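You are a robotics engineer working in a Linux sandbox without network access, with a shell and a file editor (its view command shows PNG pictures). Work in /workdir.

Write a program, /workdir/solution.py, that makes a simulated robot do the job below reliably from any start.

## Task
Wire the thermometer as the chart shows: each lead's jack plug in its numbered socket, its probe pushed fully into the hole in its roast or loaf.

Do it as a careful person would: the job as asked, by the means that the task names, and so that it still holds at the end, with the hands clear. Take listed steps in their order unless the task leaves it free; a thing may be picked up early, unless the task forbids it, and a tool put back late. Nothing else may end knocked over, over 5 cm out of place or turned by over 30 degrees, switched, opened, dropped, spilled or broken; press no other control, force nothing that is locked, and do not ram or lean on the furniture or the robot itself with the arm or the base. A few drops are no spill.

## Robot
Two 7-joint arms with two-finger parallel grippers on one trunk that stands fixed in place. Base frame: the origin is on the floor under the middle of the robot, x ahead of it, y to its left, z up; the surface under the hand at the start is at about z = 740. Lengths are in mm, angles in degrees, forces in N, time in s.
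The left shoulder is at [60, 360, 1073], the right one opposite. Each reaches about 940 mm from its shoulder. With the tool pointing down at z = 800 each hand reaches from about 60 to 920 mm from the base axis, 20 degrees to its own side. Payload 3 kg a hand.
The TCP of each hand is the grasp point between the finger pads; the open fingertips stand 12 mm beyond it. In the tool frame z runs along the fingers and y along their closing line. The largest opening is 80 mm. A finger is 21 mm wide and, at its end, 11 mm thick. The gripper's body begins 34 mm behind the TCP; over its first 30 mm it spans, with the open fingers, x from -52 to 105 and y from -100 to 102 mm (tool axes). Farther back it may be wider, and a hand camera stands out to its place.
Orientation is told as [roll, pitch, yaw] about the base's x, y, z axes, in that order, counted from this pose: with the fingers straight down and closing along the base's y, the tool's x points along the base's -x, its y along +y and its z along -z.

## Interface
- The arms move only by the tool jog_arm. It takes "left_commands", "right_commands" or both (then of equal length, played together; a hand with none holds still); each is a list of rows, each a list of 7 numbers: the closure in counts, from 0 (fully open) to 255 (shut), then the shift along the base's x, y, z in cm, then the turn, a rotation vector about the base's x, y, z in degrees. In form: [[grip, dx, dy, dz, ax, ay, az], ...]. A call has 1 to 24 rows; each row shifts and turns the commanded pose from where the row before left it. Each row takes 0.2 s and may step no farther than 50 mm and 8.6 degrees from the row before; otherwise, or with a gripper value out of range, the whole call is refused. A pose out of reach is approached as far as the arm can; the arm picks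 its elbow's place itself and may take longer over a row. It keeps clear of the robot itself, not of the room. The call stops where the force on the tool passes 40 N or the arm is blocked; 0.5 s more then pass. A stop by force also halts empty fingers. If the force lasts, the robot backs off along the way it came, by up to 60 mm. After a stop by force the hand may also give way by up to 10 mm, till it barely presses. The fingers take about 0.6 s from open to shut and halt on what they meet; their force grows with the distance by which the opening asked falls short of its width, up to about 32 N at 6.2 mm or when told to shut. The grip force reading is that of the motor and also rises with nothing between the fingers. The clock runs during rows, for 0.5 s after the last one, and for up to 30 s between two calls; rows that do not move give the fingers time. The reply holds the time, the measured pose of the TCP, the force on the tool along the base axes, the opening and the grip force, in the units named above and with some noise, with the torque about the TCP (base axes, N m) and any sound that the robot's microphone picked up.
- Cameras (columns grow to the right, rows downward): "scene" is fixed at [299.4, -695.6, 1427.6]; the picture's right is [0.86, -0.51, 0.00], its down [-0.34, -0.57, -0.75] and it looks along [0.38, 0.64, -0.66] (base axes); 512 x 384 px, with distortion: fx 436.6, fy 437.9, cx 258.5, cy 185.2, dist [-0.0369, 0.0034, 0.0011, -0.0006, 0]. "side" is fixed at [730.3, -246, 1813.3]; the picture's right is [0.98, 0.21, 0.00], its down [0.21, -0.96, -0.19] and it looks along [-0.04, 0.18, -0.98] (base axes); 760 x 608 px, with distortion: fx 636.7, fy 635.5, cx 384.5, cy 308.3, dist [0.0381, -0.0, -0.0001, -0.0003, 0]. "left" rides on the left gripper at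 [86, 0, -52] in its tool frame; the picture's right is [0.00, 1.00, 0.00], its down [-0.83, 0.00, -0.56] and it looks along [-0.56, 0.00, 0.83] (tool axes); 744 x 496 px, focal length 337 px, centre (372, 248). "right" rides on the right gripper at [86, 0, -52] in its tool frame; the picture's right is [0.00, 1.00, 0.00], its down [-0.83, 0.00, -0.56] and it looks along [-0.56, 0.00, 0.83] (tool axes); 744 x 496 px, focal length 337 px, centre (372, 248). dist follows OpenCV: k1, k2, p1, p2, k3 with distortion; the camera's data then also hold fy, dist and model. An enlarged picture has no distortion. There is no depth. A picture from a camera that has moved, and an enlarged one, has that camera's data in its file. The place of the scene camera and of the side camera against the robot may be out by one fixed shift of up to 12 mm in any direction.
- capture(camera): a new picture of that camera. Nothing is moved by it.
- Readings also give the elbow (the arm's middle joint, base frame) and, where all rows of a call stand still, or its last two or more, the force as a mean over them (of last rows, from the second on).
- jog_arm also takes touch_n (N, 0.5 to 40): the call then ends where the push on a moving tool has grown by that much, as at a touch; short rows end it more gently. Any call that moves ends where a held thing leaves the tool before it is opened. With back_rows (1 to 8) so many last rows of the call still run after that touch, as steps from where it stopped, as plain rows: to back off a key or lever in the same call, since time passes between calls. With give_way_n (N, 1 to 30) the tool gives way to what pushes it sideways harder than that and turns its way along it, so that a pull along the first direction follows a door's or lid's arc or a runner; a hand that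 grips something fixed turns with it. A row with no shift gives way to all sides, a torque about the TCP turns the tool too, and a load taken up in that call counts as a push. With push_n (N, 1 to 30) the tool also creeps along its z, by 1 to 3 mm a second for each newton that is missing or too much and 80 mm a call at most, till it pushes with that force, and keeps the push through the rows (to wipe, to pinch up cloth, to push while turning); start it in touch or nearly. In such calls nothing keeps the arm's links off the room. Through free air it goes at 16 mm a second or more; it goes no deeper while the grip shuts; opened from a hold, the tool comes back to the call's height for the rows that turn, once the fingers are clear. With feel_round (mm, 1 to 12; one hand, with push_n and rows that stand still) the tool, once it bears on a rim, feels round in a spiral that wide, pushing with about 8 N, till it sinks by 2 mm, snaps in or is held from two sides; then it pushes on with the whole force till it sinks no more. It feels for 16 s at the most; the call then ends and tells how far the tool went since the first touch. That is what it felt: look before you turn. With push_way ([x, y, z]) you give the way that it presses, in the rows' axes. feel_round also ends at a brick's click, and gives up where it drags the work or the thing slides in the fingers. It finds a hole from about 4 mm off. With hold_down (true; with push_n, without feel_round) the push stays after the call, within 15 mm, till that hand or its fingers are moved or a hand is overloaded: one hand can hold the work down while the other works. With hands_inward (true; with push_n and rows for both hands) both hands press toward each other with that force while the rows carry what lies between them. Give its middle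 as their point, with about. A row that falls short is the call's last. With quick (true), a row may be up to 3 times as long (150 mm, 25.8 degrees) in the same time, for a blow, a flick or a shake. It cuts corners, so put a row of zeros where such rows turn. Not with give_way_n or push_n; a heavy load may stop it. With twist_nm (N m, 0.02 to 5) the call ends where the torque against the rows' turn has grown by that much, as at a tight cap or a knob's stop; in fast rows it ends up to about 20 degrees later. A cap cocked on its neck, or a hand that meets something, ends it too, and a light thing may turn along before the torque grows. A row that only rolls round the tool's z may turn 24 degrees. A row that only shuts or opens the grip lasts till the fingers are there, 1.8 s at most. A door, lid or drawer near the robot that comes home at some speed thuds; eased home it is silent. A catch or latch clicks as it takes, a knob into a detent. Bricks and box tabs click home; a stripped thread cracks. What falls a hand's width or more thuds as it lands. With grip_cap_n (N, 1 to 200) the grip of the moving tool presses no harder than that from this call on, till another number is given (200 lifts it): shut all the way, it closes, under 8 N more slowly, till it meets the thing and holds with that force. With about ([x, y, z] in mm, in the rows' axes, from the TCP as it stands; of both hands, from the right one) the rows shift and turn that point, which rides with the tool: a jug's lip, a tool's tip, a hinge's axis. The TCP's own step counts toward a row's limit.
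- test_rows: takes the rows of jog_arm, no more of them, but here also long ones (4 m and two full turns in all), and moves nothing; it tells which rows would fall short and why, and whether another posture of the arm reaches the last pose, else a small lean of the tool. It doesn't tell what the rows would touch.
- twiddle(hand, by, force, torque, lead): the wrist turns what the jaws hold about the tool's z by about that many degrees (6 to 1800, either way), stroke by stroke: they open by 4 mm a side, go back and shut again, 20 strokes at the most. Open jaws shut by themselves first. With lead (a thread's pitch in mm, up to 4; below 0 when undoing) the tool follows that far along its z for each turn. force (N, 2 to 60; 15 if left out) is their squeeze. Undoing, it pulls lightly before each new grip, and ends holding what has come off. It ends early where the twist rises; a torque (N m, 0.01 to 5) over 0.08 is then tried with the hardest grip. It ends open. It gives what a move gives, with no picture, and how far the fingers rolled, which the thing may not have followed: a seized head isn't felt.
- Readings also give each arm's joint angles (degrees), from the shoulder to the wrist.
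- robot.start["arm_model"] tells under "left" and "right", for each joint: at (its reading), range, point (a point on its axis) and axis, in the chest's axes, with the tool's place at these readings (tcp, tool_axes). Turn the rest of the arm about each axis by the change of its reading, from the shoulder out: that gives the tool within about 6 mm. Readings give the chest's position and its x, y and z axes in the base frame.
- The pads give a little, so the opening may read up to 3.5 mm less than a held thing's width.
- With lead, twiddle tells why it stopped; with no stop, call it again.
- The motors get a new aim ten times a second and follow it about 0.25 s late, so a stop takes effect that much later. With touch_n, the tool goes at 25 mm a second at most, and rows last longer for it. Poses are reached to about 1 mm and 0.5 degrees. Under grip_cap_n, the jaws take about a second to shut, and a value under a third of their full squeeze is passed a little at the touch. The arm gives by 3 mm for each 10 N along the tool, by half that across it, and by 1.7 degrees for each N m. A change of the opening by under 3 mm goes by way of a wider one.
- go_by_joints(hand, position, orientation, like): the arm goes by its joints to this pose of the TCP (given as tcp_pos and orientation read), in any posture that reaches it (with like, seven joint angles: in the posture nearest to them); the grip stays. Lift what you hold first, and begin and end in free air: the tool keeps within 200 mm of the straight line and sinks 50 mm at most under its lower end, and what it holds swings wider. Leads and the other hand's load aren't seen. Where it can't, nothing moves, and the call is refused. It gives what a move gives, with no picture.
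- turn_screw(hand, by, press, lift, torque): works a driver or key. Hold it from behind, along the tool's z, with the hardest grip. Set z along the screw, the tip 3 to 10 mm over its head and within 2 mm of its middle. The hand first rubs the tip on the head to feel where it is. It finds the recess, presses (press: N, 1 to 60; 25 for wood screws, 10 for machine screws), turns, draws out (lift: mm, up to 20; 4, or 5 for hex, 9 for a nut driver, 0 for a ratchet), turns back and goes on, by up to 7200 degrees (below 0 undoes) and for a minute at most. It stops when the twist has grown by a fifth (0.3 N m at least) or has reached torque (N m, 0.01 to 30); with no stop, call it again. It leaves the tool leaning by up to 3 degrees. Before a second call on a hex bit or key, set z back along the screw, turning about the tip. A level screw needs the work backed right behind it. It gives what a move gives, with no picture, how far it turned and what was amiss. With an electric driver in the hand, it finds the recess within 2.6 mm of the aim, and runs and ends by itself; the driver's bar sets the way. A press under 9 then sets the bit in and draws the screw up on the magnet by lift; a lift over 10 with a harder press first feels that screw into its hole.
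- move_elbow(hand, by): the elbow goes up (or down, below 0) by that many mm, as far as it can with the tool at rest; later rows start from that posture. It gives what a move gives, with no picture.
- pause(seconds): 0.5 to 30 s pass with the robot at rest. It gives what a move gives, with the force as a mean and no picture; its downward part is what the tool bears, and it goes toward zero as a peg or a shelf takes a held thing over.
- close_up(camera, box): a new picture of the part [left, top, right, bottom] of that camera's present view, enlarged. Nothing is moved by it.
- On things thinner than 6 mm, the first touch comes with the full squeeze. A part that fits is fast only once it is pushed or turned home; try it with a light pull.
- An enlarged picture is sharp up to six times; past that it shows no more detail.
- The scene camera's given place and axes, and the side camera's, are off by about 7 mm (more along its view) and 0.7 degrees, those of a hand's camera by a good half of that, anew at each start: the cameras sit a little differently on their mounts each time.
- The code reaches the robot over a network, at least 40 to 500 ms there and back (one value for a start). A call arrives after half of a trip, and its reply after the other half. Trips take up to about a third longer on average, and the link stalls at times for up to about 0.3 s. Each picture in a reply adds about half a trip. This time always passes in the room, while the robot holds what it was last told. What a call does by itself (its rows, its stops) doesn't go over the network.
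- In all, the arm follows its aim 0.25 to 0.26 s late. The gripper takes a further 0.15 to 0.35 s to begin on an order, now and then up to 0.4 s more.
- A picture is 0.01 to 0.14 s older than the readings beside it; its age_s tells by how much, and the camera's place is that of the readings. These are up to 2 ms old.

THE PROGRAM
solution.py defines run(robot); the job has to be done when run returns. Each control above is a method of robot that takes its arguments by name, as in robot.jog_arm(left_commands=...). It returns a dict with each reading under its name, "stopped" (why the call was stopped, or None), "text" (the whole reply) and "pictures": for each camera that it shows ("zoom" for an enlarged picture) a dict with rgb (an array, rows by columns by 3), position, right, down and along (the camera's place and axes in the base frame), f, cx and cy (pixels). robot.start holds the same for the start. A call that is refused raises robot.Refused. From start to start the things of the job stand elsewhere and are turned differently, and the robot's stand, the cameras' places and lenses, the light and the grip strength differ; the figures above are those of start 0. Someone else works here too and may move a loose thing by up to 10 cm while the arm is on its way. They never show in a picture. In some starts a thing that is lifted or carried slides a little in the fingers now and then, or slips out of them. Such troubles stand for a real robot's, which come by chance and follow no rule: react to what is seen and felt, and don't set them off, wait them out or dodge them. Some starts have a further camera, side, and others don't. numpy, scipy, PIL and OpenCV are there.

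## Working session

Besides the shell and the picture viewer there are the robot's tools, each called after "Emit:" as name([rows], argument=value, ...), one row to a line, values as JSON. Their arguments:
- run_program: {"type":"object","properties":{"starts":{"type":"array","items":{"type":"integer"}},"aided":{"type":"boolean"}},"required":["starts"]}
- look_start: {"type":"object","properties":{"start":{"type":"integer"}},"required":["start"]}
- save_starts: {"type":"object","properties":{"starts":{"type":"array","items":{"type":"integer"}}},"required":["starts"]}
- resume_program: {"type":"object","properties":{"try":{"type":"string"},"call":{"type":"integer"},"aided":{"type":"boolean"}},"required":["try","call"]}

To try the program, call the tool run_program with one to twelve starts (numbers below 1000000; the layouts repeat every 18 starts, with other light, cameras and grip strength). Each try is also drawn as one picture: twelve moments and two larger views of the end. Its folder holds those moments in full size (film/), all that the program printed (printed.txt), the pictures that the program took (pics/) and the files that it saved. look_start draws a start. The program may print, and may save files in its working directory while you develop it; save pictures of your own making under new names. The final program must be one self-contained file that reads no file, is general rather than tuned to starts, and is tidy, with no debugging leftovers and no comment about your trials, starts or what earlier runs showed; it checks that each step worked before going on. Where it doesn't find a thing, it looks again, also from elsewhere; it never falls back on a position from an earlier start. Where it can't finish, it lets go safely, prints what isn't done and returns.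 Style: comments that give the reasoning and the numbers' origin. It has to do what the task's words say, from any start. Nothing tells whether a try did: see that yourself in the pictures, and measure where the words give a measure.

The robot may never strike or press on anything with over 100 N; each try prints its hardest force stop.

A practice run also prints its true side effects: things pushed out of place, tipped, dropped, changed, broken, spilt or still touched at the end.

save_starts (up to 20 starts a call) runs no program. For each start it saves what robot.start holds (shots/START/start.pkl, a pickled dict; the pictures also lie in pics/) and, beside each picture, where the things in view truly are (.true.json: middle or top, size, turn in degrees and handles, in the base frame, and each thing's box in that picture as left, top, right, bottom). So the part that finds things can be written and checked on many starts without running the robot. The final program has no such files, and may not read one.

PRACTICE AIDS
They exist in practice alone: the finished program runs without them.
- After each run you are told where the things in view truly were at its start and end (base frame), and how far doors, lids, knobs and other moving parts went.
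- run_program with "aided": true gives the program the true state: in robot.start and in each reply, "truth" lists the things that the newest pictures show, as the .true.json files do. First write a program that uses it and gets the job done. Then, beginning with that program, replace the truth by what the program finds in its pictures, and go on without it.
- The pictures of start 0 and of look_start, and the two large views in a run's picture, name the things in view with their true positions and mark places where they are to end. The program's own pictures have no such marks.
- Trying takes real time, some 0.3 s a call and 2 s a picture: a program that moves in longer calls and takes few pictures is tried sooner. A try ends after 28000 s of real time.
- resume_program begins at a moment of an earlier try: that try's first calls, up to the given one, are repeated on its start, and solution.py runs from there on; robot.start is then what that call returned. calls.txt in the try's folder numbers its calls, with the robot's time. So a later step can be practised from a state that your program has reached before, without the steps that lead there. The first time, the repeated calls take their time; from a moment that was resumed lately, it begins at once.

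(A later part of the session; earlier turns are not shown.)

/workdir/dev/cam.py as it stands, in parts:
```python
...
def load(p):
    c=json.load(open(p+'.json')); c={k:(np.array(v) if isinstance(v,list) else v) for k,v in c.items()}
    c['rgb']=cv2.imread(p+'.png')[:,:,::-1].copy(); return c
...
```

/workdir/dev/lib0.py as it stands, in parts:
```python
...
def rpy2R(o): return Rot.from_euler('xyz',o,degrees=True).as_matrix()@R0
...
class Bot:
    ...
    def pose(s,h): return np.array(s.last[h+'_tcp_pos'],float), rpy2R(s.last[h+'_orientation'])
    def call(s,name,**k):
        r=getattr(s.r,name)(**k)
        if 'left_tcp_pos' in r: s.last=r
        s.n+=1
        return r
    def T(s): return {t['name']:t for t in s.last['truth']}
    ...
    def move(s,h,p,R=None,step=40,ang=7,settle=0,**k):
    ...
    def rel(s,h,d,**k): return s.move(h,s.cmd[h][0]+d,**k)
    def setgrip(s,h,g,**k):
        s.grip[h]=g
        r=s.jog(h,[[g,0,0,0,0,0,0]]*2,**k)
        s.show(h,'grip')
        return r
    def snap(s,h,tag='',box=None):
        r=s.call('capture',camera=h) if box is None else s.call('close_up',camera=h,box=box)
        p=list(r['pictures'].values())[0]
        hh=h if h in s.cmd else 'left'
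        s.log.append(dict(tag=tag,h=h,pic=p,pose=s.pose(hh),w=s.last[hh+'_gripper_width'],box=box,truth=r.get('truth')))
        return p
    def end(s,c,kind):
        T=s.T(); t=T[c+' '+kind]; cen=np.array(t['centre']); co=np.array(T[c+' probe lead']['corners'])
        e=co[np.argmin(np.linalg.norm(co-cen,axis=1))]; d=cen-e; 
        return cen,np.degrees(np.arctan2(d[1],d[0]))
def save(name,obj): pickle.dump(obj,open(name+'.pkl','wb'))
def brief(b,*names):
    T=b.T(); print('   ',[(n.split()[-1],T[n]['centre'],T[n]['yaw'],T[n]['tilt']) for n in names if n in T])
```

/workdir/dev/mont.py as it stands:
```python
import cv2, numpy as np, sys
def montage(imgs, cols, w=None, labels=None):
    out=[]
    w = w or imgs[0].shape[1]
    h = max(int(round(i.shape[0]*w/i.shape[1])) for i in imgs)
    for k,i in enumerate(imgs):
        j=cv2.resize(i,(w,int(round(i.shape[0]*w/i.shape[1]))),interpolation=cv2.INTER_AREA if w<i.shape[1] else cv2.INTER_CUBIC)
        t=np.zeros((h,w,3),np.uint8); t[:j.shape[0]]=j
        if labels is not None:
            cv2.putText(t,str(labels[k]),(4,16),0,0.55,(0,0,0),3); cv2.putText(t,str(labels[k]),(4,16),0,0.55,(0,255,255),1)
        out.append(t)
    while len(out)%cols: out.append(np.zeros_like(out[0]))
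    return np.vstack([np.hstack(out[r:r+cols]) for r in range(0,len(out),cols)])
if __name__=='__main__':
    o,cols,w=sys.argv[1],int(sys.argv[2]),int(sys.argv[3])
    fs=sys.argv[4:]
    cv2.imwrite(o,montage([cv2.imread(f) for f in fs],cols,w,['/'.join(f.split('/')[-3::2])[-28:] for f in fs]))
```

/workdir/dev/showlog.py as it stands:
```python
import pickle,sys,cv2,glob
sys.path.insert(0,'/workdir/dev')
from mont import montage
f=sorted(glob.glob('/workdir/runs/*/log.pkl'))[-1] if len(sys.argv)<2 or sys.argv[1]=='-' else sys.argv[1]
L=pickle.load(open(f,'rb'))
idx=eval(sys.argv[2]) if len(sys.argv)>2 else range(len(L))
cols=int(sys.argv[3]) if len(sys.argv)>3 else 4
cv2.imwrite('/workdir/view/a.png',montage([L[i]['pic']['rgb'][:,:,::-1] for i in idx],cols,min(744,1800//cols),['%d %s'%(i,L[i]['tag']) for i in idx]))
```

Emit:
resume_program(try="011_start3", call=19, aided=true)

```text
start 3: the program ran to its end; ended at 95 s after 54 calls; force stops 0; side effects: th blue lead probe is still touched; picture: runs/012_start3/film.png
truly, at the start (base frame, mm): blue probe lead middle [646.0, -23.0, 742.0]; blue jack plug middle [640.0, 248.0, 746.0], turned -177.0 degrees; blue probe middle [654.0, -319.0, 747.0], turned 1.0 degrees; yellow probe lead middle [595.0, 62.0, 742.0]; yellow jack plug middle [583.0, -209.0, 746.0], turned 179.0 degrees; yellow probe middle [610.0, 358.0, 747.0], turned -4.0 degrees; green probe lead middle [689.0, 56.0, 742.0]; green jack plug middle [680.0, -215.0, 746.0], turned 180.0 degrees; green probe middle [699.0, 352.0, 747.0], turned -3.0 degrees; red probe lead middle [563.0, -19.0, 742.0]; red jack plug middle [577.0, 251.0, 746.0], turned 179.0 degrees; red probe middle [548.0, -315.0, 747.0], turned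 -4.0 degrees; bread loaf middle [842.0, 208.0, 794.0], turned -86.0 degrees; beef roast middle [826.0, 348.0, 786.0], turned -86.0 degrees; grey thermometer middle [813.0, 10.0, 804.0], turned -90.0 degrees; pork roast middle [856.0, -191.0, 782.0], turned -91.0 degrees
truly, at the end (base frame, mm): blue probe lead middle [637.0, -8.0, 749.0]; blue jack plug middle [639.0, 251.0, 747.0], turned 6.0 degrees; blue probe middle [773.0, -190.0, 785.0], turned -164.0 degrees; yellow probe lead middle [595.0, 62.0, 742.0]; yellow jack plug middle [583.0, -209.0, 746.0], turned 179.0 degrees; green probe lead middle [689.0, 56.0, 742.0]; green jack plug middle [680.0, -215.0, 746.0], turned 180.0 degrees; green probe middle [699.0, 352.0, 747.0], turned -3.0 degrees; red probe lead middle [563.0, -19.0, 742.0]; red jack plug middle [577.0, 251.0, 746.0], turned 179.0 degrees; red probe middle [548.0, -315.0, 747.0], turned -4.0 degrees; pork roast middle [860.0, -192.0, 782.0], turned -91.0 degrees; roasting tin middle [858.0, -261.0, 749.0], turned -91.0 degrees; meat loaf middle [858.0, -331.0, 780.0], turned -91.0 degrees; grey thermometer middle [813.0, 10.0, 804.0], turned -90.0 degrees; bread loaf middle [842.0, 208.0, 794.0], turned -86.0 degrees
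 746.  -189.7  789.2] right [746.7, -188.4, 790.5] [-0.1, -15.0, -1.1] F [-3.2, -1.6, 0.6] w 12.8 22.5  
      [-1.75, -0.85, 0.64]
    [('probe', [779.0, -190.0, 784.0], -176.0, 91), ('roast', [864.0, -191.0, 782.0], -91.0, 0), ('tin', [859.0, -261.0, 749.0], -91.0, 0)]
47 move [ 745.  -189.7  789.2] right [746.7, -188.4, 790.5] [-0.1, -15.0, -1.1] F [-0.8, 0.4, -0.8] w 12.8 23.2  
      [-0.25, 0.05, -0.2]
    [('probe', [779.0, -190.0, 785.0], -172.0, 91), ('roast', [864.0, -191.0, 782.0], -91.0, 0), ('tin', [859.0, -261.0, 749.0], -91.0, 0)]
48 move [ 744.  -189.7  789.2] right [745.0, -189.6, 790.9] [-0.1, -15.0, -1.1] F [3.3, 0.5, -1.8] w 12.8 23.6  
      [3.1, -0.05, -1.86]
    [('probe', [778.0, -190.0, 785.0], -168.0, 91), ('roast', [862.0, -191.0, 782.0], -91.0, 0), ('tin', [859.0, -261.0, 749.0], -91.0, 0)]
49 move [ 743.  -189.7  789.2] right [744.8, -189.7, 790.8] [0.0, -15.1, -1.0] F [4.9, 1.6, -0.7] w 12.8 23.5  
      [4.34, 0.82, -1.39]
    [('probe', [778.0, -190.0, 785.0], -166.0, 91), ('roast', [862.0, -191.0, 782.0], -91.0, 0), ('tin', [859.0, -261.0, 749.0], -91.0, 0)]
50 move [ 742.  -189.6  789.2] right [744.9, -191.5, 792.3] [0.0, -15.2, -1.0] F [4.5, -0.1, -0.4] w 12.8 23.5  
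      [4.15, 0.36, -0.43]
    [('probe', [776.0, -190.0, 785.0], -163.0, 91), ('roast', [861.0, -192.0, 782.0], -91.0, 0), ('tin', [858.0, -261.0, 749.0], -91.0, 0)]
51 move [ 741.  -189.6  789.2] right [744.7, -191.5, 792.3] [0.0, -15.2, -1.0] F [3.8, -0.9, -0.4] w 12.8 23.0  
      [4.48, 0.56, -0.65]
    [('probe', [776.0, -190.0, 785.0], -163.0, 91), ('roast', [861.0, -192.0, 782.0], -91.0, 0), ('tin', [858.0, -261.0, 749.0], -91.0, 0)]
52 move [ 740.  -189.6  789.2] right [743.0, -190.6, 791.1] [0.0, -15.3, -0.9] F [3.8, 2.0, -0.6] w 12.8 23.3  
      [4.12, 1.79, -0.44]
    [('probe', [774.0, -190.0, 785.0], -161.0, 91), ('roast', [861.0, -192.0, 782.0], -91.0, 0), ('tin', [858.0, -261.0, 749.0], -91.0, 0)]
53 move [ 739.  -189.6  789.2] right [742.5, -190.4, 791.0] [0.1, -15.5, -1.1] F [6.2, -0.3, 1.6] w 12.8 23.4  
      [5.6, -0.28, 1.01]
    [('probe', [774.0, -190.0, 785.0], -165.0, 91), ('roast', [861.0, -192.0, 782.0], -91.0, 0), ('tin', [858.0, -261.0, 749.0], -91.0, 0)]
54 move [ 738.  -189.6  789.2] right [740.8, -190.1, 791.5] [0.1, -15.4, -1.1] F [4.2, -0.7, 0.0] w 12.8 23.3  
      [4.64, -0.2, -0.22]
    [('probe', [773.0, -190.0, 785.0], -164.0, 91), ('roast', [860.0, -192.0, 782.0], -91.0, 0), ('tin', [858.0, -261.0, 749.0], -91.0, 0)]
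```

```bash
cd /workdir && cat runs/012_start3/printed.txt | cut -c1-200 | paste - - - | sed 's/right //; s/w 12.8//' | cut -c1-330 | head -26; python3 dev/showlog.py - "range(len(L))" 4
```

```text
2 move [ 688.  -188.7  789.2] [687.7, -187.6, 792.5] [-0.2, -15.3, -1.1] F [0.4, 0.7, -0.3]  22.9  	    [('probe', [720.0, -189.0, 783.0], -46.0, 90), ('roast', [856.0, -191.0, 782.0], -91.0, 0), ('tin', [858.0, -261.0, 749.0], -91.0, 0)]	4 move [ 690.  -188.7  789.2] right [689.7, -189.5, 791.4] [-0.2, -15.3, -1.1] F [0.0, -0.2
      [-0.02, -0.07, -0.2]	    [('probe', [723.0, -190.0, 785.0], -52.0, 90), ('roast', [856.0, -191.0, 782.0], -91.0, 0), ('tin', [858.0, -261.0, 749.0], -91.0, 0)]	6 move [ 692.  -188.8  789.2] [693.5, -188.5, 791.8] [-0.2, -15.3, -1.1] F [0.0, 0.1, -1.0]  22.8  
      [-0.04, 0.14, -0.39]	    [('probe', [725.0, -190.0, 785.0], -51.0, 90), ('roast', [856.0, -191.0, 782.0], -91.0, 0), ('tin', [858.0, -261.0, 749.0], -91.0, 0)]	7 move [ 694.  -188.8  789.2] [694.6, -188.5, 791.5] [-0.1, -15.2, -1.0] F [-0.2, 1.6, -0.7]  23.3  
      [-0.32, 1.19, -0.2]	    [('probe', [727.0, -189.0, 785.0], -70.0, 90), ('roast', [856.0, -191.0, 782.0], -91.0, 0), ('tin', [858.0, -261.0, 749.0], -91.0, 0)]	8 move [ 696.  -188.8  789.2] [697.8, -189.9, 791.2] [0.0, -15.5, -0.9] F [0.1, 1.3, 2.3]  22.7  
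      [-0.72, 1.38, 1.54]	    [('probe', [730.0, -189.0, 785.0], -146.0, 90), ('roast', [856.0, -191.0, 782.0], -91.0, 0), ('tin', [858.0, -261.0, 749.0], -91.0, 0)]	10 move [ 698.  -188.9  789.2] [700.1, -189.2, 791.6] [-0.1, -15.3, -0.8] F [1.1, 2.1, 0.2]  22.7  
      [-0.06, 1.34, 0.57]	    [('probe', [732.0, -189.0, 785.0], -121.0, 90), ('roast', [856.0, -191.0, 782.0], -91.0, 0), ('tin', [858.0, -261.0, 749.0], -91.0, 0)]	11 move [ 700.  -188.9  789.2] [701.7, -190.5, 790.7] [-0.1, -15.5, -1.0] F [-0.3, 0.0, 2.8]  23.0  
      [-0.79, 0.7, 1.34]	    [('probe', [734.0, -189.0, 784.0], -160.0, 90), ('roast', [856.0, -191.0, 782.0], -91.0, 0), ('tin', [858.0, -261.0, 749.0], -91.0, 0)]	12 move [ 702.  -188.9  789.2] [703.4, -188.0, 791.5] [0.0, -15.6, -1.1] F [-0.9, -0.7, 2.6]  23.1  
      [-1.25, 0.0, 2.38]	    [('probe', [735.0, -189.0, 784.0], -165.0, 90), ('roast', [856.0, -191.0, 782.0], -91.0, 0), ('tin', [858.0, -261.0, 749.0], -91.0, 0)]	14 move [ 704.  -189.   789.2] [704.5, -188.9, 790.9] [-0.1, -15.5, -0.8] F [-0.8, 1.3, 1.9]  22.9  
      [-0.32, 0.93, 1.48]	    [('probe', [737.0, -189.0, 784.0], -159.0, 90), ('roast', [856.0, -191.0, 782.0], -91.0, 0), ('tin', [858.0, -261.0, 749.0], -91.0, 0)]	15 move [ 706.  -189.   789.2] [705.7, -190.0, 792.2] [-0.1, -15.3, -1.1] F [0.1, -0.3, 0.7]  23.6  
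      [-0.3, 0.58, 1.02]	    [('probe', [738.0, -189.0, 785.0], -150.0, 90), ('roast', [856.0, -191.0, 782.0], -91.0, 0), ('tin', [858.0, -261.0, 749.0], -91.0, 0)]	16 move [ 708.  -189.   789.2] [709.0, -189.3, 791.6] [-0.1, -15.5, -0.8] F [0.8, 1.4, 2.1]  22.6  
      [-0.53, 0.87, 1.61]	    [('probe', [741.0, -189.0, 784.0], -167.0, 90), ('roast', [856.0, -191.0, 782.0], -91.0, 0), ('tin', [858.0, -261.0, 749.0], -91.0, 0)]	18 move [ 710.  -189.1  789.2] [711.6, -188.7, 791.9] [-0.1, -15.6, -0.8] F [-2.1, 0.5, 3.1]  23.0  
      [-1.97, 0.73, 3.12]	    [('probe', [743.0, -189.0, 784.0], -173.0, 91), ('roast', [856.0, -191.0, 782.0], -90.0, 0), ('tin', [858.0, -261.0, 749.0], -91.0, 0)]	19 move [ 712.  -189.1  789.2] [714.6, -188.6, 791.2] [-0.1, -15.2, -0.9] F [-1.6, 1.1, 1.9]  22.6  
      [-1.11, 1.04, 1.28]	    [('probe', [745.0, -189.0, 785.0], -165.0, 90), ('roast', [856.0, -191.0, 782.0], -90.0, 0), ('tin', [858.0, -261.0, 749.0], -91.0, 0)]	20 move [ 714.  -189.2  789.2] [715.8, -189.5, 791.5] [-0.1, -15.2, -1.1] F [-0.1, -0.4, -0.1]  22.4  
      [-0.6, 0.33, 0.05]	    [('probe', [747.0, -189.0, 785.0], -163.0, 90), ('roast', [856.0, -191.0, 782.0], -90.0, 0), ('tin', [858.0, -261.0, 749.0], -91.0, 0)]	22 move [ 716.  -189.2  789.2] [717.4, -189.8, 791.4] [-0.2, -15.3, -1.0] F [-1.7, 0.5, 2.4]  23.1  
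      [-2.12, 0.4, 1.33]	    [('probe', [749.0, -189.0, 785.0], -169.0, 90), ('roast', [856.0, -191.0, 782.0], -90.0, 0), ('tin', [858.0, -261.0, 749.0], -91.0, 0)]	23 move [ 718.  -189.2  789.2] [719.4, -189.4, 791.1] [-0.2, -15.4, -0.9] F [-2.9, 1.4, 2.3]  23.5  
      [-3.79, 0.41, 2.43]	    [('probe', [751.0, -190.0, 784.0], -170.0, 90), ('roast', [856.0, -191.0, 782.0], -90.0, 0), ('tin', [858.0, -261.0, 749.0], -91.0, 0)]	24 move [ 720.  -189.3  789.2] [719.8, -189.9, 791.7] [-0.1, -15.4, -0.9] F [-2.4, 1.3, 2.9]  23.4  
      [-3.37, 1.15, 2.83]	    [('probe', [752.0, -190.0, 784.0], -170.0, 90), ('roast', [856.0, -191.0, 782.0], -91.0, 0), ('tin', [858.0, -261.0, 749.0], -91.0, 0)]	26 move [ 722.  -189.3  789.2] [724.1, -188.9, 791.0] [-0.2, -15.3, -0.9] F [-3.9, 0.7, 3.3]  23.3  
      [-4.51, 1.27, 2.63]	    [('probe', [755.0, -190.0, 784.0], -172.0, 90), ('roast', [856.0, -191.0, 782.0], -91.0, 0), ('tin', [858.0, -261.0, 749.0], -91.0, 0)]	27 move [ 724.  -189.3  789.2] [724.1, -190.2, 791.4] [-0.2, -15.3, -1.0] F [-4.1, -0.2, 4.0]  22.6  
      [-4.37, 0.78, 2.91]	    [('probe', [757.0, -190.0, 784.0], -173.0, 90), ('roast', [856.0, -191.0, 782.0], -91.0, 0), ('tin', [858.0, -261.0, 749.0], -91.0, 0)]	28 move [ 726.  -189.4  789.2] [726.6, -190.2, 790.9] [-0.2, -15.3, -1.0] F [-4.5, 0.2, 3.1]  23.1  
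      [-4.76, 1.02, 2.7]	    [('probe', [758.0, -190.0, 784.0], -174.0, 91), ('roast', [856.0, -191.0, 782.0], -91.0, 0), ('tin', [858.0, -261.0, 749.0], -91.0, 0)]	30 move [ 728.  -189.4  789.2] [727.5, -188.6, 790.4] [-0.1, -15.4, -1.1] F [-4.8, -0.3, 4.6]  23.1  
      [-5.38, -0.45, 3.85]	    [('probe', [760.0, -190.0, 784.0], -178.0, 91), ('roast', [856.0, -191.0, 782.0], -91.0, 0), ('tin', [858.0, -261.0, 749.0], -91.0, 0)]	31 move [ 730.  -189.4  789.2] [730.0, -188.9, 790.9] [-0.1, -15.3, -1.0] F [-5.0, 1.0, 1.7]  23.7  
      [-4.12, 0.64, 1.73]	    [('probe', [762.0, -190.0, 785.0], -176.0, 90), ('roast', [856.0, -191.0, 782.0], -91.0, 0), ('tin', [858.0, -261.0, 749.0], -91.0, 0)]	32 move [ 732.  -189.5  789.2] [731.6, -189.2, 792.2] [-0.1, -15.2, -1.0] F [-3.9, 1.7, 1.5]  22.6  
      [-3.57, 0.94, 1.19]	    [('probe', [765.0, -190.0, 785.0], -177.0, 90), ('roast', [857.0, -191.0, 782.0], -91.0, 0), ('tin', [858.0, -261.0, 749.0], -91.0, 0)]	34 move [ 734.  -189.5  789.2] [733.3, -189.6, 791.0] [-0.1, -15.2, -0.9] F [-3.8, 1.6, 0.9]  23.0  
      [-3.2, 2.03, 1.31]	    [('probe', [767.0, -190.0, 785.0], -175.0, 90), ('roast', [857.0, -191.0, 782.0], -91.0, 0), ('tin', [858.0, -261.0, 749.0], -91.0, 0)]	35 move [ 736.  -189.5  789.2] [736.3, -190.5, 791.8] [-0.1, -15.2, -0.9] F [-3.1, 1.6, 1.7]  23.2  
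      [-3.47, 2.1, 1.2]	    [('probe', [768.0, -190.0, 785.0], -178.0, 90), ('roast', [857.0, -191.0, 782.0], -91.0, 0), ('tin', [858.0, -261.0, 749.0], -91.0, 0)]	36 move [ 738.  -189.6  789.2] [738.5, -189.7, 791.8] [-0.1, -15.2, -1.1] F [-3.1, 0.8, 1.4]  22.8  
      [-3.62, 0.63, 1.44]	    [('probe', [770.0, -190.0, 785.0], -179.0, 90), ('roast', [857.0, -191.0, 782.0], -91.0, 0), ('tin', [858.0, -261.0, 749.0], -91.0, 0)]	38 move [ 740.  -189.6  789.2] [739.5, -189.8, 791.8] [-0.1, -15.2, -1.1] F [-4.7, -0.2, 1.2]  22.5  {'heard': 'snap'}
```

View /workdir/view/a.png

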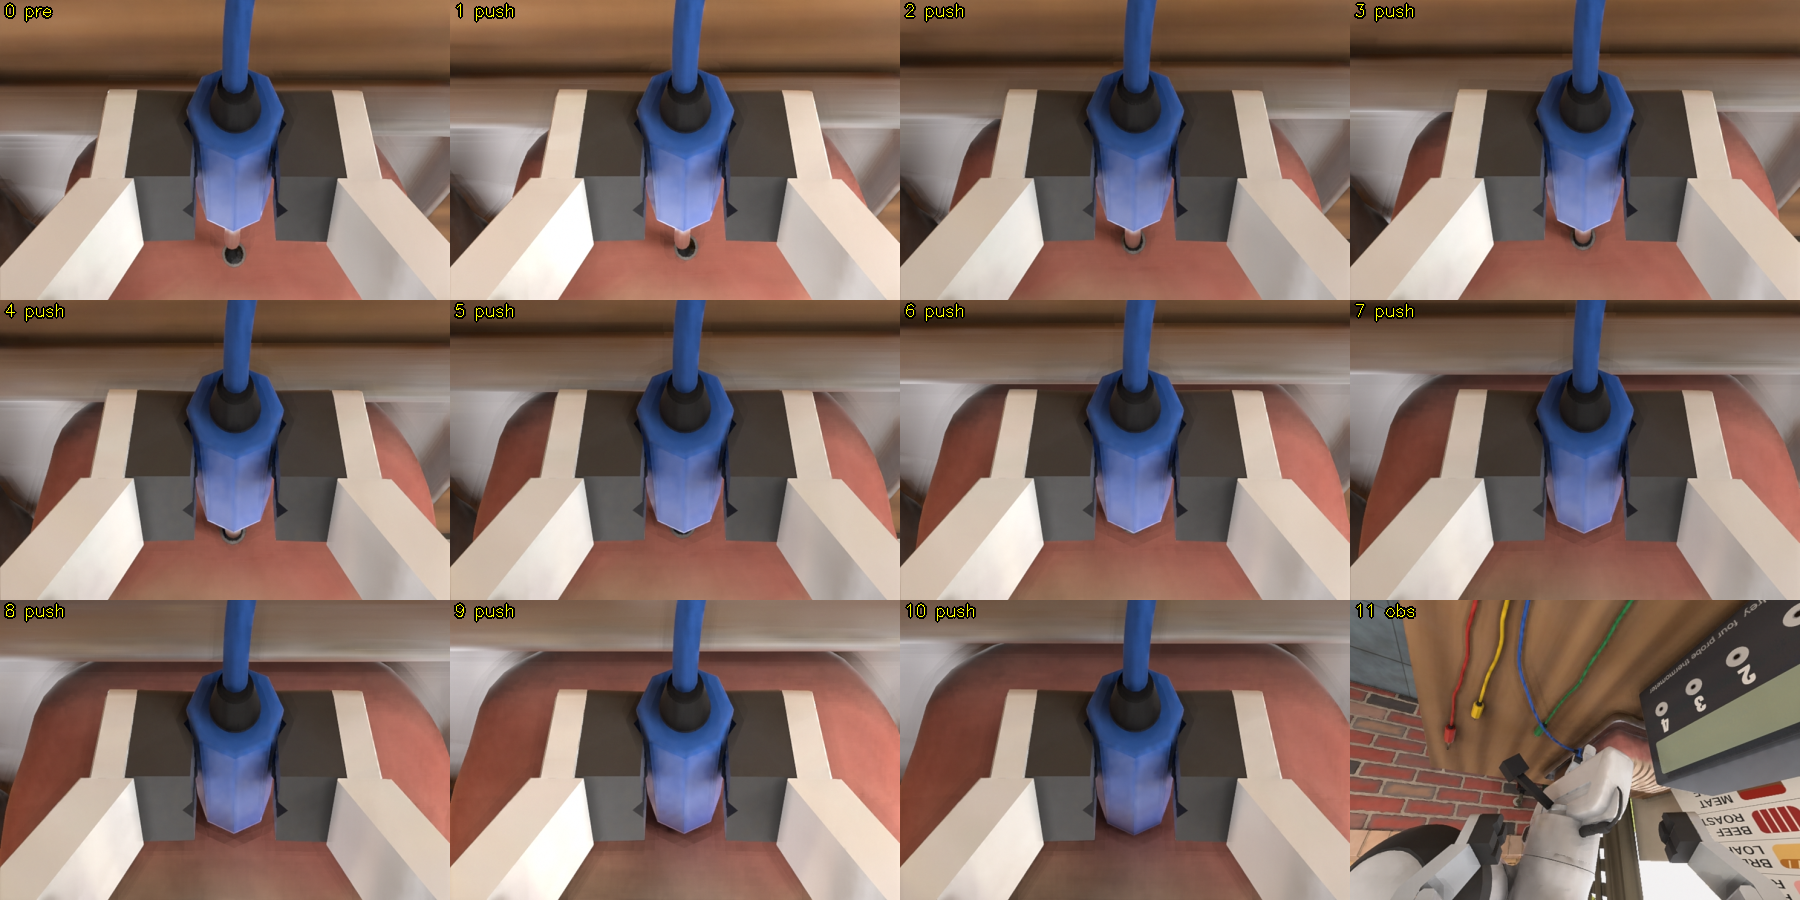

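Emit:
save_starts(starts=[18,19,20,21,22,23,24,25,26,27,28,29,30,31,32,33,34,35])

```text
shots/18: start.pkl, pics/000_scene.true.json, pics/000_right.true.json, pics/000_left.true.json, pics/000_side.true.json
shots/19: start.pkl, pics/000_scene.true.json, pics/000_right.true.json, pics/000_left.true.json, pics/000_side.true.json
shots/20: start.pkl, pics/000_scene.true.json, pics/000_right.true.json, pics/000_left.true.json, pics/000_side.true.json
shots/21: start.pkl, pics/000_scene.true.json, pics/000_right.true.json, pics/000_left.true.json, pics/000_side.true.json
shots/22: start.pkl, pics/000_scene.true.json, pics/000_right.true.json, pics/000_left.true.json, pics/000_side.true.json
shots/23: start.pkl, pics/000_scene.true.json, pics/000_right.true.json, pics/000_left.true.json, pics/000_side.true.json
shots/24: start.pkl, pics/000_scene.true.json, pics/000_right.true.json, pics/000_left.true.json, pics/000_side.true.json
shots/25: start.pkl, pics/000_scene.true.json, pics/000_right.true.json, pics/000_left.true.json, pics/000_side.true.json
shots/26: start.pkl, pics/000_scene.true.json, pics/000_right.true.json, pics/000_left.true.json, pics/000_side.true.json
shots/27: start.pkl, pics/000_scene.true.json, pics/000_right.true.json, pics/000_left.true.json, pics/000_side.true.json
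shots/28: start.pkl, pics/000_scene.true.json, pics/000_right.true.json, pics/000_left.true.json, pics/000_side.true.json
shots/29: start.pkl, pics/000_scene.true.json, pics/000_right.true.json, pics/000_left.true.json, pics/000_side.true.json
shots/30: start.pkl, pics/000_scene.true.json, pics/000_right.true.json, pics/000_left.true.json, pics/000_side.true.json
shots/31: start.pkl, pics/000_scene.true.json, pics/000_right.true.json, pics/000_left.true.json, pics/000_side.true.json
shots/32: start.pkl, pics/000_scene.true.json, pics/000_right.true.json, pics/000_left.true.json, pics/000_side.true.json
shots/33: start.pkl, pics/000_scene.true.json, pics/000_right.true.json, pics/000_left.true.json, pics/000_side.true.json
shots/34: start.pkl, pics/000_scene.true.json, pics/000_right.true.json, pics/000_left.true.json, pics/000_side.true.json
shots/35: start.pkl, pics/000_scene.true.json, pics/000_right.true.json, pics/000_left.true.json, pics/000_side.true.json
```

```bash
cd /workdir && python3 dev/mont.py view/a.png 6 300 $(for i in $(seq 0 35); do echo shots/$i/pics/000_right.png; done)
```

```text
(no output)
```

View /workdir/view/a.png

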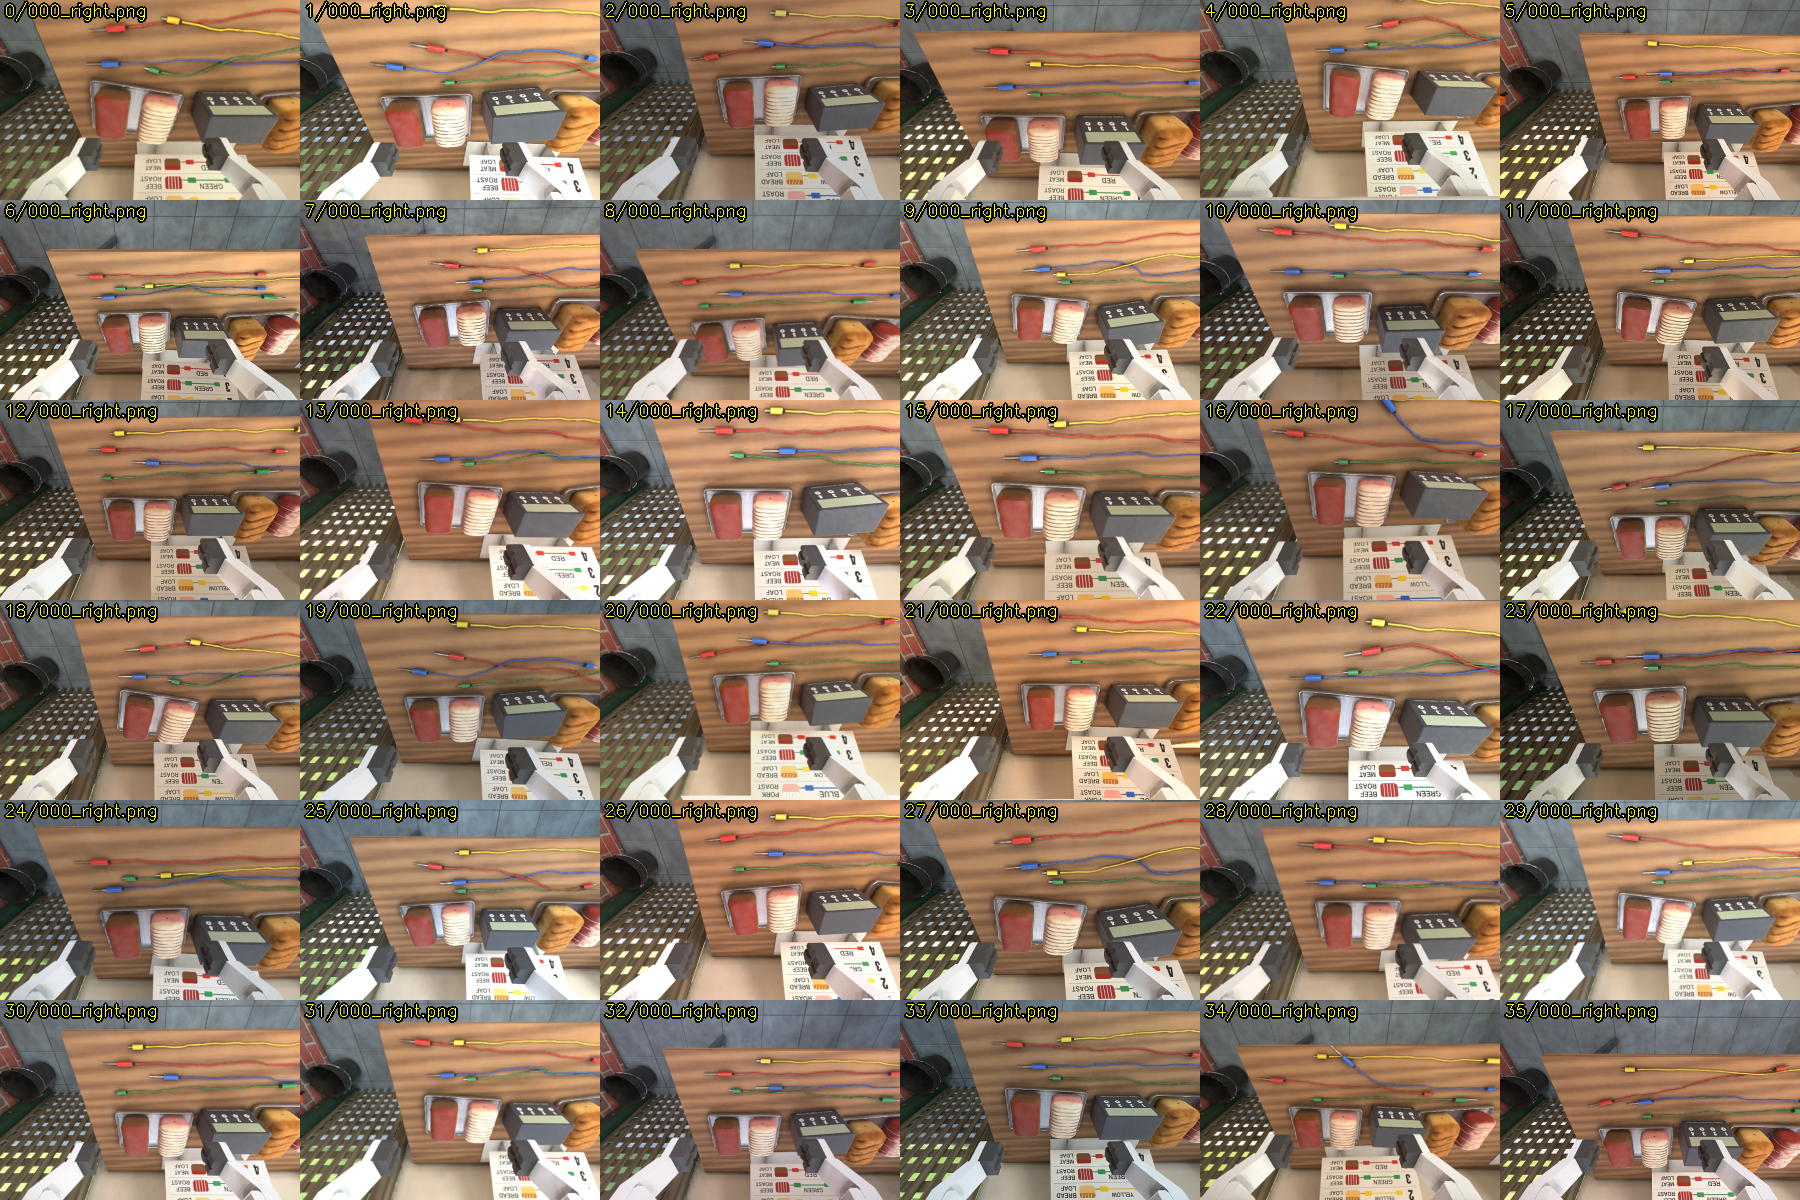

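```bash
cd /workdir && python3 dev/showlog.py runs/009_start3/log.pkl "range(len(L))" 3; python3 -c "
import pickle
for f in ('005_start0','007_start3','008_start3','009_start3'):
    L=pickle.load(open('runs/%s/log.pkl'%f,'rb')); print(f,[l['tag'] for l in L])"
```

```text
005_start0 ['above', 'down', 'grip', 'lift', 'carry', 'carry', 'pre', 'pre', 'pre', 'touch', 'touch', 'in', 'in', 'after', 'after', 'end', 'end']
007_start3 ['t', 'above', 'down', 'grip', 'lift', 'carry', 'carry', 'pre', 'pre']
008_start3 ['pre', 'pre 0 -3', 'touch', 'pre 0 -2', 'touch', 'pre 0 -1', 'touch', 'pre 0 0', 'touch', 'pre 0 1', 'touch', 'pre 0 2', 'touch', 'pre 0 3', 'touch', 'push', 'push', 'push', 'push']
009_start3 ['pre', 'pre 0 0', 'touch', 'push']
```

View /workdir/view/a.png

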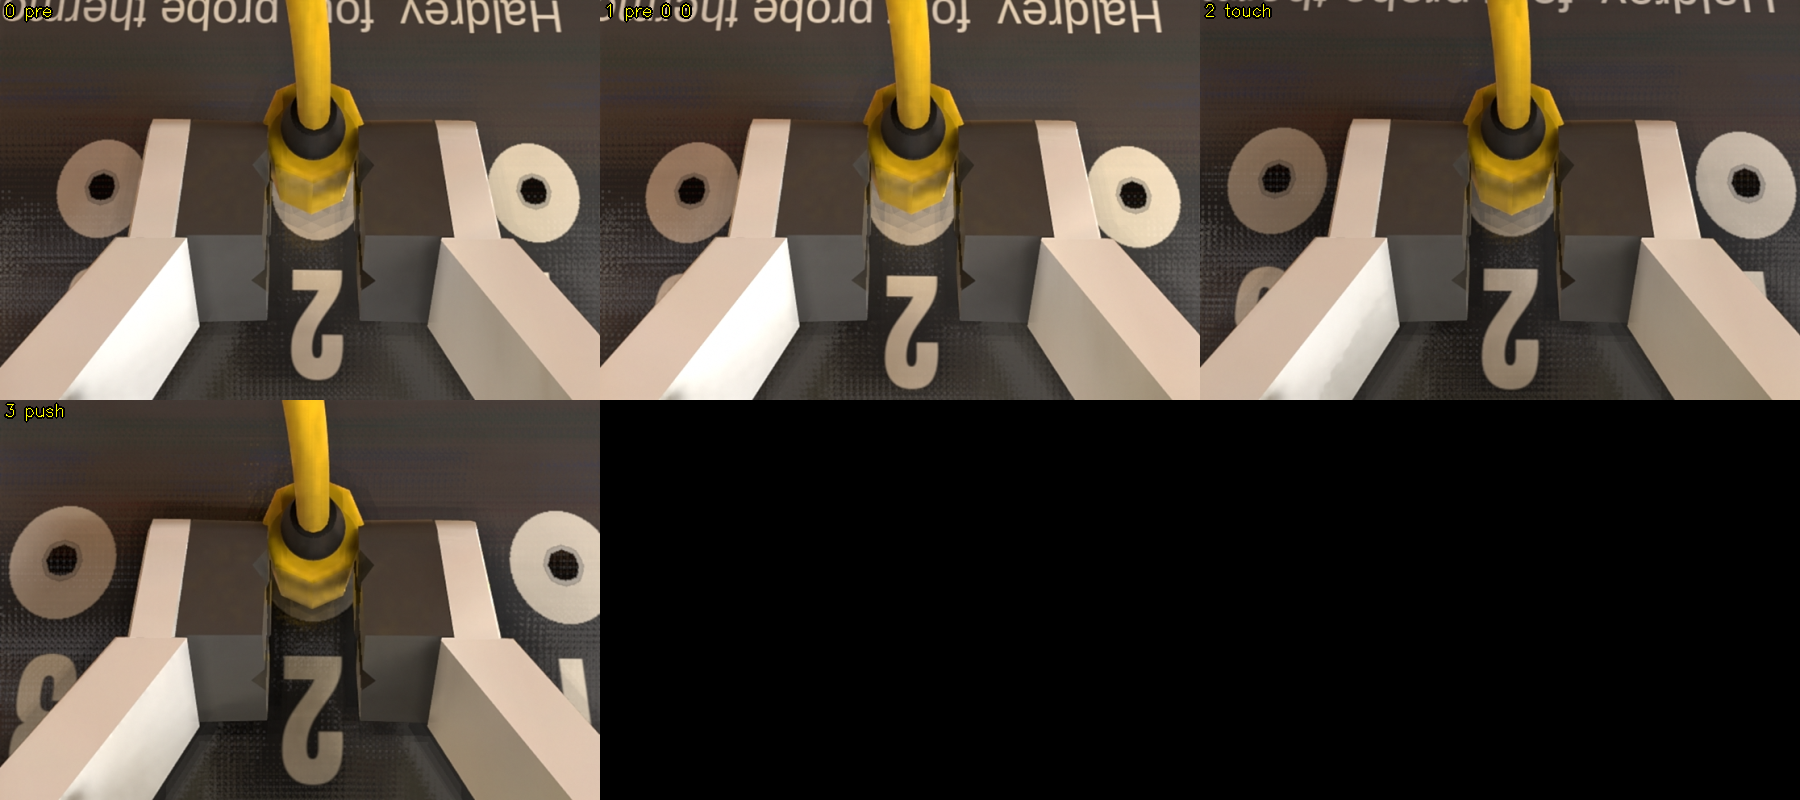

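```bash
cd /workdir && cat > dev/e11.py <<'EOF'
def rows(b,h,poses):
    p,R=b.cmd[h]; out=[]
    for q,S in poses:
        out.append([0.,*map(float,(np.array(q)-p)/10),*map(float,np.degrees(Rot.from_matrix(S@R.T).as_rotvec()))]); p,R=np.array(q),S
    return out
def run(robot):
    b=Bot(robot); h='left'
    b.move('right',[420,-480,1000],rpy2R([0,0,0]))
    b.move('left',[550,300,950],rpy2R([0,0,0]))
    first=True
    for th in (10,25):
      for yaw in (-110,-90,0,60,90,110):
        line=''
        for x in (540,690):
            for y in (-250,-120,0,100,200,300,480):
                R=rpy2R([0,-th,yaw])
                r=b.call('test_rows',left_commands=rows(b,h,[([x,y,860],R),([x,y,755],R)]))
                bad=[k for k in r if 'short' in k]
                if bad and first: print(r['text']); first=False
                line+=' X' if bad else ' .'
            line+=' |'
        print(th,'%4d'%yaw,line)
    for th in (15,25,40):
        line=''
        for x in (700,740,780):
            for y in (-300,-200,-150,-100,0,200,450):
                R=rpy2R([0,-th,0])
                r=b.call('test_rows',left_commands=rows(b,h,[([x-60,y,860],R),([x,y,795],R)]))
                line+=' X' if [k for k in r if 'short' in k] else ' .'
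            line+=' |'
        print('ins',th,line)
    print(r['text'])
EOF
cat dev/lib0.py dev/e11.py > solution.py
```

```text
(no output)
```

Emit:
run_program(starts=[3], aided=true)

```text
start 3: the program ran to its end; ended at 64 s after 233 calls; force stops 0; side effects: none; picture: runs/014_start3/film.png
truly, at the start (base frame, mm): blue probe lead middle [646.0, -23.0, 742.0]; blue jack plug middle [640.0, 248.0, 746.0], turned -177.0 degrees; blue probe middle [654.0, -319.0, 747.0], turned 1.0 degrees; yellow probe lead middle [595.0, 62.0, 742.0]; yellow jack plug middle [583.0, -209.0, 746.0], turned 179.0 degrees; yellow probe middle [610.0, 358.0, 747.0], turned -4.0 degrees; green probe lead middle [689.0, 56.0, 742.0]; green jack plug middle [680.0, -215.0, 746.0], turned 180.0 degrees; green probe middle [699.0, 352.0, 747.0], turned -3.0 degrees; red probe lead middle [563.0, -19.0, 742.0]; red jack plug middle [577.0, 251.0, 746.0], turned 179.0 degrees; red probe middle [548.0, -315.0, 747.0], turned -4.0 degrees; bread loaf middle [842.0, 208.0, 794.0], turned -86.0 degrees; beef roast middle [826.0, 348.0, 786.0], turned -86.0 degrees; grey thermometer middle [813.0, 10.0, 804.0], turned -90.0 degrees; pork roast middle [856.0, -191.0, 782.0], turned -91.0 degrees
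truly, at the end (base frame, mm): blue probe lead middle [646.0, -23.0, 742.0]; blue jack plug middle [640.0, 248.0, 746.0], turned -177.0 degrees; blue probe middle [654.0, -319.0, 747.0], turned 1.0 degrees; yellow probe lead middle [595.0, 62.0, 742.0]; yellow jack plug middle [583.0, -209.0, 746.0], turned 179.0 degrees; yellow probe middle [610.0, 358.0, 747.0], turned -4.0 degrees; green probe lead middle [689.0, 56.0, 742.0]; green jack plug middle [680.0, -215.0, 746.0], turned 180.0 degrees; green probe middle [699.0, 352.0, 747.0], turned -3.0 degrees; red probe lead middle [563.0, -19.0, 742.0]; red jack plug middle [577.0, 251.0, 746.0], turned 179.0 degrees; red probe middle [548.0, -315.0, 747.0], turned -4.0 degrees; beef roast middle [826.0, 348.0, 786.0], turned -86.0 degrees; small trussed chicken middle [628.0, 574.0, 785.0], turned -90.0 degrees; bread loaf middle [842.0, 208.0, 794.0], turned -86.0 degrees; yellow poultry board middle [628.0, 575.0, 744.0], turned -90.0 degrees
1 move [ 420. -480. 1000.] right [417.6, -480.7, 1001.2] [0.0, 0.0, 0.0] F [0.5, -0.4, -0.4] w 79.9 0.1  
2 move [550. 300. 950.] left [549.9, 297.9, 950.6] [-0.1, -0.1, 0.0] F [-0.7, 0.3, 0.9] w 80.1 0.0  
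left hand would fall short: row 1, 2 (row 1: the arm is stretched; short by 65.0 mm and 12.0 degrees; no clear posture reaches the last pose from here)
10 -110  . . . . . . . | X . . . . . . |
10  -90  . . . . . . . | X . . . . . . |
10    0  . . . . . . . | X . . . . . . |
10   60  . . . . . . . | X . . . . . . |
10   90  X . . . . . . | X X . . . . . |
10  110  X X . . . . . | X X . . . . . |
25 -110  . . . . . . . | X . . . . . . |
25  -90  . . . . . . . | X . . . . . . |
25    0  . . . . . . . | X . . . . . . |
25   60  X . . . . . . | X X . . . . . |
25   90  X . . . . . . | X X . . . . . |
25  110  X X . . . . . | X X X . . . . |
ins 15  X X . . . . . | X X X . . . . | X X X X . . . |
ins 25  X . . . . . . | X X . . . . . | X X X . . . . |
ins 40  X . . . . . . | X . . . . . . | X X . . . . . |
every row is in reach
```

```bash
cd /workdir && cat runs/013_start3/printed.txt
```

```text
cat: runs/013_start3/printed.txt: No such file or directory
```

```bash
cd /workdir && cat > dev/e12.py <<'EOF'
def run(robot):
    b=Bot(robot); h='left'; TH=22
    Z=[250,300,494,463]
    N=('red jack plug','grey thermometer')
    b.move('right',[420,-480,1000],rpy2R([0,0,0]))
    b.last=dict(b.last,truth=b.call('capture',camera='scene')['truth']+b.call('capture',camera='left')['truth'])
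    c,yaw=b.end('red','jack plug'); print(c,yaw)
    u=np.array([np.cos(np.radians(yaw)),np.sin(np.radians(yaw)),0])
    R=rpy2R([0,-TH,yaw])
    tcp=c-u*13; tcp[2]=755
    b.grip[h]=180
    b.move(h,tcp+[0,0,100],R)
    b.move(h,tcp+[0,0,30],R); b.snap(h,'above30',Z)
    b.move(h,tcp+[0,0,6],R); b.snap(h,'above',Z)
    b.move(h,tcp+[0,0,-6],R,touch_n=3,step=1)
    b.rel(h,[0,0,.5]); b.snap(h,'down',Z)
    b.setgrip(h,255); b.snap(h,'grip',Z); brief(b,*N)
    b.rel(h,[0,0,60]); b.snap(h,'lift',Z); brief(b,*N)
    b.move(h,[660,-47,820],rpy2R([0,-TH,0])); b.snap(h,'carry'); b.snap(h,'carry',Z)
    b.move(h,[712,-47,797],step=20,settle=2); b.snap(h,'pre',Z); brief(b,*N)
    for i in range(3):
        c=np.array(b.T()[N[0]]['centre']); b.rel(h,[0,-47-c[1],788-c[2]],settle=2); b.snap(h,'pre',Z); brief(b,*N)
    b.rel(h,[24,0,0],touch_n=3,step=1); b.snap(h,'touch',Z); b.call('pause',seconds=.5); brief(b,*N)
    save('log',b.log)
EOF
cat dev/lib0.py dev/e12.py > solution.py
```

```text
(no output)
```

Emit:
run_program(starts=[3], aided=true)

```text
start 3: the program ran to its end; ended at 35 s after 29 calls; force stops 0; side effects: th red lead jack is still touched; picture: runs/015_start3/film.png
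truly, at the start (base frame, mm): blue probe lead middle [646.0, -23.0, 742.0]; blue jack plug middle [640.0, 248.0, 746.0], turned -177.0 degrees; blue probe middle [654.0, -319.0, 747.0], turned 1.0 degrees; yellow probe lead middle [595.0, 62.0, 742.0]; yellow jack plug middle [583.0, -209.0, 746.0], turned 179.0 degrees; yellow probe middle [610.0, 358.0, 747.0], turned -4.0 degrees; green probe lead middle [689.0, 56.0, 742.0]; green jack plug middle [680.0, -215.0, 746.0], turned 180.0 degrees; green probe middle [699.0, 352.0, 747.0], turned -3.0 degrees; red probe lead middle [563.0, -19.0, 742.0]; red jack plug middle [577.0, 251.0, 746.0], turned 179.0 degrees; red probe middle [548.0, -315.0, 747.0], turned -4.0 degrees; bread loaf middle [842.0, 208.0, 794.0], turned -86.0 degrees; beef roast middle [826.0, 348.0, 786.0], turned -86.0 degrees; grey thermometer middle [813.0, 10.0, 804.0], turned -90.0 degrees; pork roast middle [856.0, -191.0, 782.0], turned -91.0 degrees
truly, at the end (base frame, mm): blue probe lead middle [646.0, -23.0, 742.0]; blue jack plug middle [640.0, 248.0, 746.0], turned -177.0 degrees; blue probe middle [654.0, -319.0, 747.0], turned 1.0 degrees; yellow probe lead middle [595.0, 62.0, 742.0]; yellow jack plug middle [583.0, -209.0, 746.0], turned 179.0 degrees; green probe lead middle [689.0, 56.0, 742.0]; green jack plug middle [680.0, -215.0, 746.0], turned 180.0 degrees; green probe middle [699.0, 352.0, 747.0], turned -3.0 degrees; red probe lead middle [566.0, -93.0, 751.0]; red jack plug middle [739.0, -49.0, 787.0], turned -7.0 degrees; red probe middle [547.0, -329.0, 748.0], turned 171.0 degrees; grey thermometer middle [813.0, 10.0, 804.0], turned -90.0 degrees; pork roast middle [856.0, -191.0, 782.0], turned -91.0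 degrees; roasting tin middle [858.0, -261.0, 749.0], turned -91.0 degrees; bread loaf middle [842.0, 208.0, 794.0], turned -86.0 degrees; meat loaf middle [857.0, -331.0, 780.0], turned -91.0 degrees
1 move [ 420. -480. 1000.] right [418.2, -480.8, 1000.4] [0.0, 0.0, 0.0] F [0.7, -0.4, -0.5] w 79.9 0.1  
[577. 251. 746.] 87.51044707800085
4 move [576.4 238.  855. ] left [576.6, 237.2, 851.1] [0.1, -21.9, 87.5] F [0.4, -0.7, 0.1] w 23.2 0.1  
5 move [576.4 238.  785. ] left [574.2, 239.0, 783.6] [0.2, -21.9, 87.5] F [-0.2, -0.4, -1.0] w 23.2 0.2  
7 move [576.4 238.  761. ] left [576.3, 238.3, 758.7] [0.2, -21.9, 87.5] F [-0.7, 0.6, 0.4] w 23.2 0.0  
9 move [576.4 238.  749. ] left [575.5, 237.5, 754.7] [0.2, -21.9, 87.3] F [0.9, 0.7, -1.2] w 23.1 0.0 stopped in row 7 (left hand): the force on the tool changed by as much 
10 move [575.5 237.5 755.2] left [576.0, 239.3, 756.8] [0.2, -21.9, 87.3] F [0.5, -0.1, 0.1] w 23.2 0.0  
12 grip left [575.9, 239.2, 756.7] [0.2, -21.9, 87.3] F [0.1, -0.2, -0.8] w 11.0 22.6  
    [('plug', [577.0, 252.0, 746.0], 91.0, 91), ('thermometer', [813.0, 10.0, 804.0], -90.0, 0)]
14 move [575.5 237.5 815.2] left [576.3, 237.0, 816.4] [0.3, -21.9, 87.4] F [0.2, 0.6, -0.9] w 11.0 22.8  
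    [('plug', [577.0, 250.0, 806.0], 93.0, 91), ('thermometer', [813.0, 10.0, 804.0], -90.0, 0)]
16 move [660. -47. 820.] left [659.4, -44.7, 822.6] [-0.3, -22.5, 0.4] F [-0.8, -0.2, -0.1] w 11.0 22.9  
19 move [712. -47. 797.] left [711.8, -43.4, 796.5] [-0.2, -22.1, 0.0] F [0.4, 0.4, 0.4] w 11.0 23.2  
    [('plug', [725.0, -44.0, 787.0], -11.0, 91), ('thermometer', [813.0, 10.0, 804.0], -90.0, 0)]
21 move [712. -50. 798.] left [710.0, -47.6, 799.2] [-0.2, -22.1, 0.0] F [-0.1, -0.1, 0.7] w 11.0 23.1  
    [('plug', [724.0, -47.0, 789.0], -10.0, 91), ('thermometer', [813.0, 10.0, 804.0], -90.0, 0)]
23 move [712. -50. 797.] left [710.0, -47.6, 799.2] [-0.2, -22.1, 0.0] F [-0.1, -0.3, 0.0] w 11.0 23.2  
    [('plug', [724.0, -47.0, 789.0], -9.0, 91), ('thermometer', [813.0, 10.0, 804.0], -90.0, 0)]
25 move [712. -50. 796.] left [711.0, -48.5, 798.2] [-0.1, -22.1, 0.0] F [-0.1, -0.5, -0.2] w 11.0 23.6  
    [('plug', [724.0, -49.0, 788.0], -9.0, 91), ('thermometer', [813.0, 10.0, 804.0], -90.0, 0)]
27 move [736. -50. 796.] left [726.4, -48.5, 796.1] [-0.1, -22.1, 0.1] F [0.7, -0.4, 1.1] w 11.0 22.7 stopped in row 16 (left hand): the force on the tool changed by as muc 
    [('plug', [739.0, -49.0, 787.0], -7.0, 91), ('thermometer', [813.0, 10.0, 804.0], -90.0, 0)]
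```

```bash
cd /workdir && cat > dev/e13.py <<'EOF'
def run(robot):
    b=Bot(robot); h='left'; TH=22
    b.call('pause',seconds=.5); b.cmd[h]=b.pose(h); b.grip[h]=255
    Z=[250,300,494,463]
    N=('red jack plug','grey thermometer')
    b.snap(h,'start',Z)
    for i in range(6):
        b.rel(h,[0,.7,.2],settle=3,push_n=2,push_way=[1,0,0]); print(b.last['text'][:0],b.last.get('left_mean force')); b.snap(h,'slide',Z); brief(b,*N)
        if b.T()[N[0]]['centre'][0]>741: break
    print(b.last['text'])
    for i in range(3):
        b.rel(h,[0,0,0],settle=4,push_n=3,push_way=[1,0,0]); print(b.last.get('left_mean force')); b.snap(h,'in',Z); brief(b,*N)
    save('log',b.log)
EOF
cat dev/lib0.py dev/e13.py > solution.py
```

```text
(no output)
```

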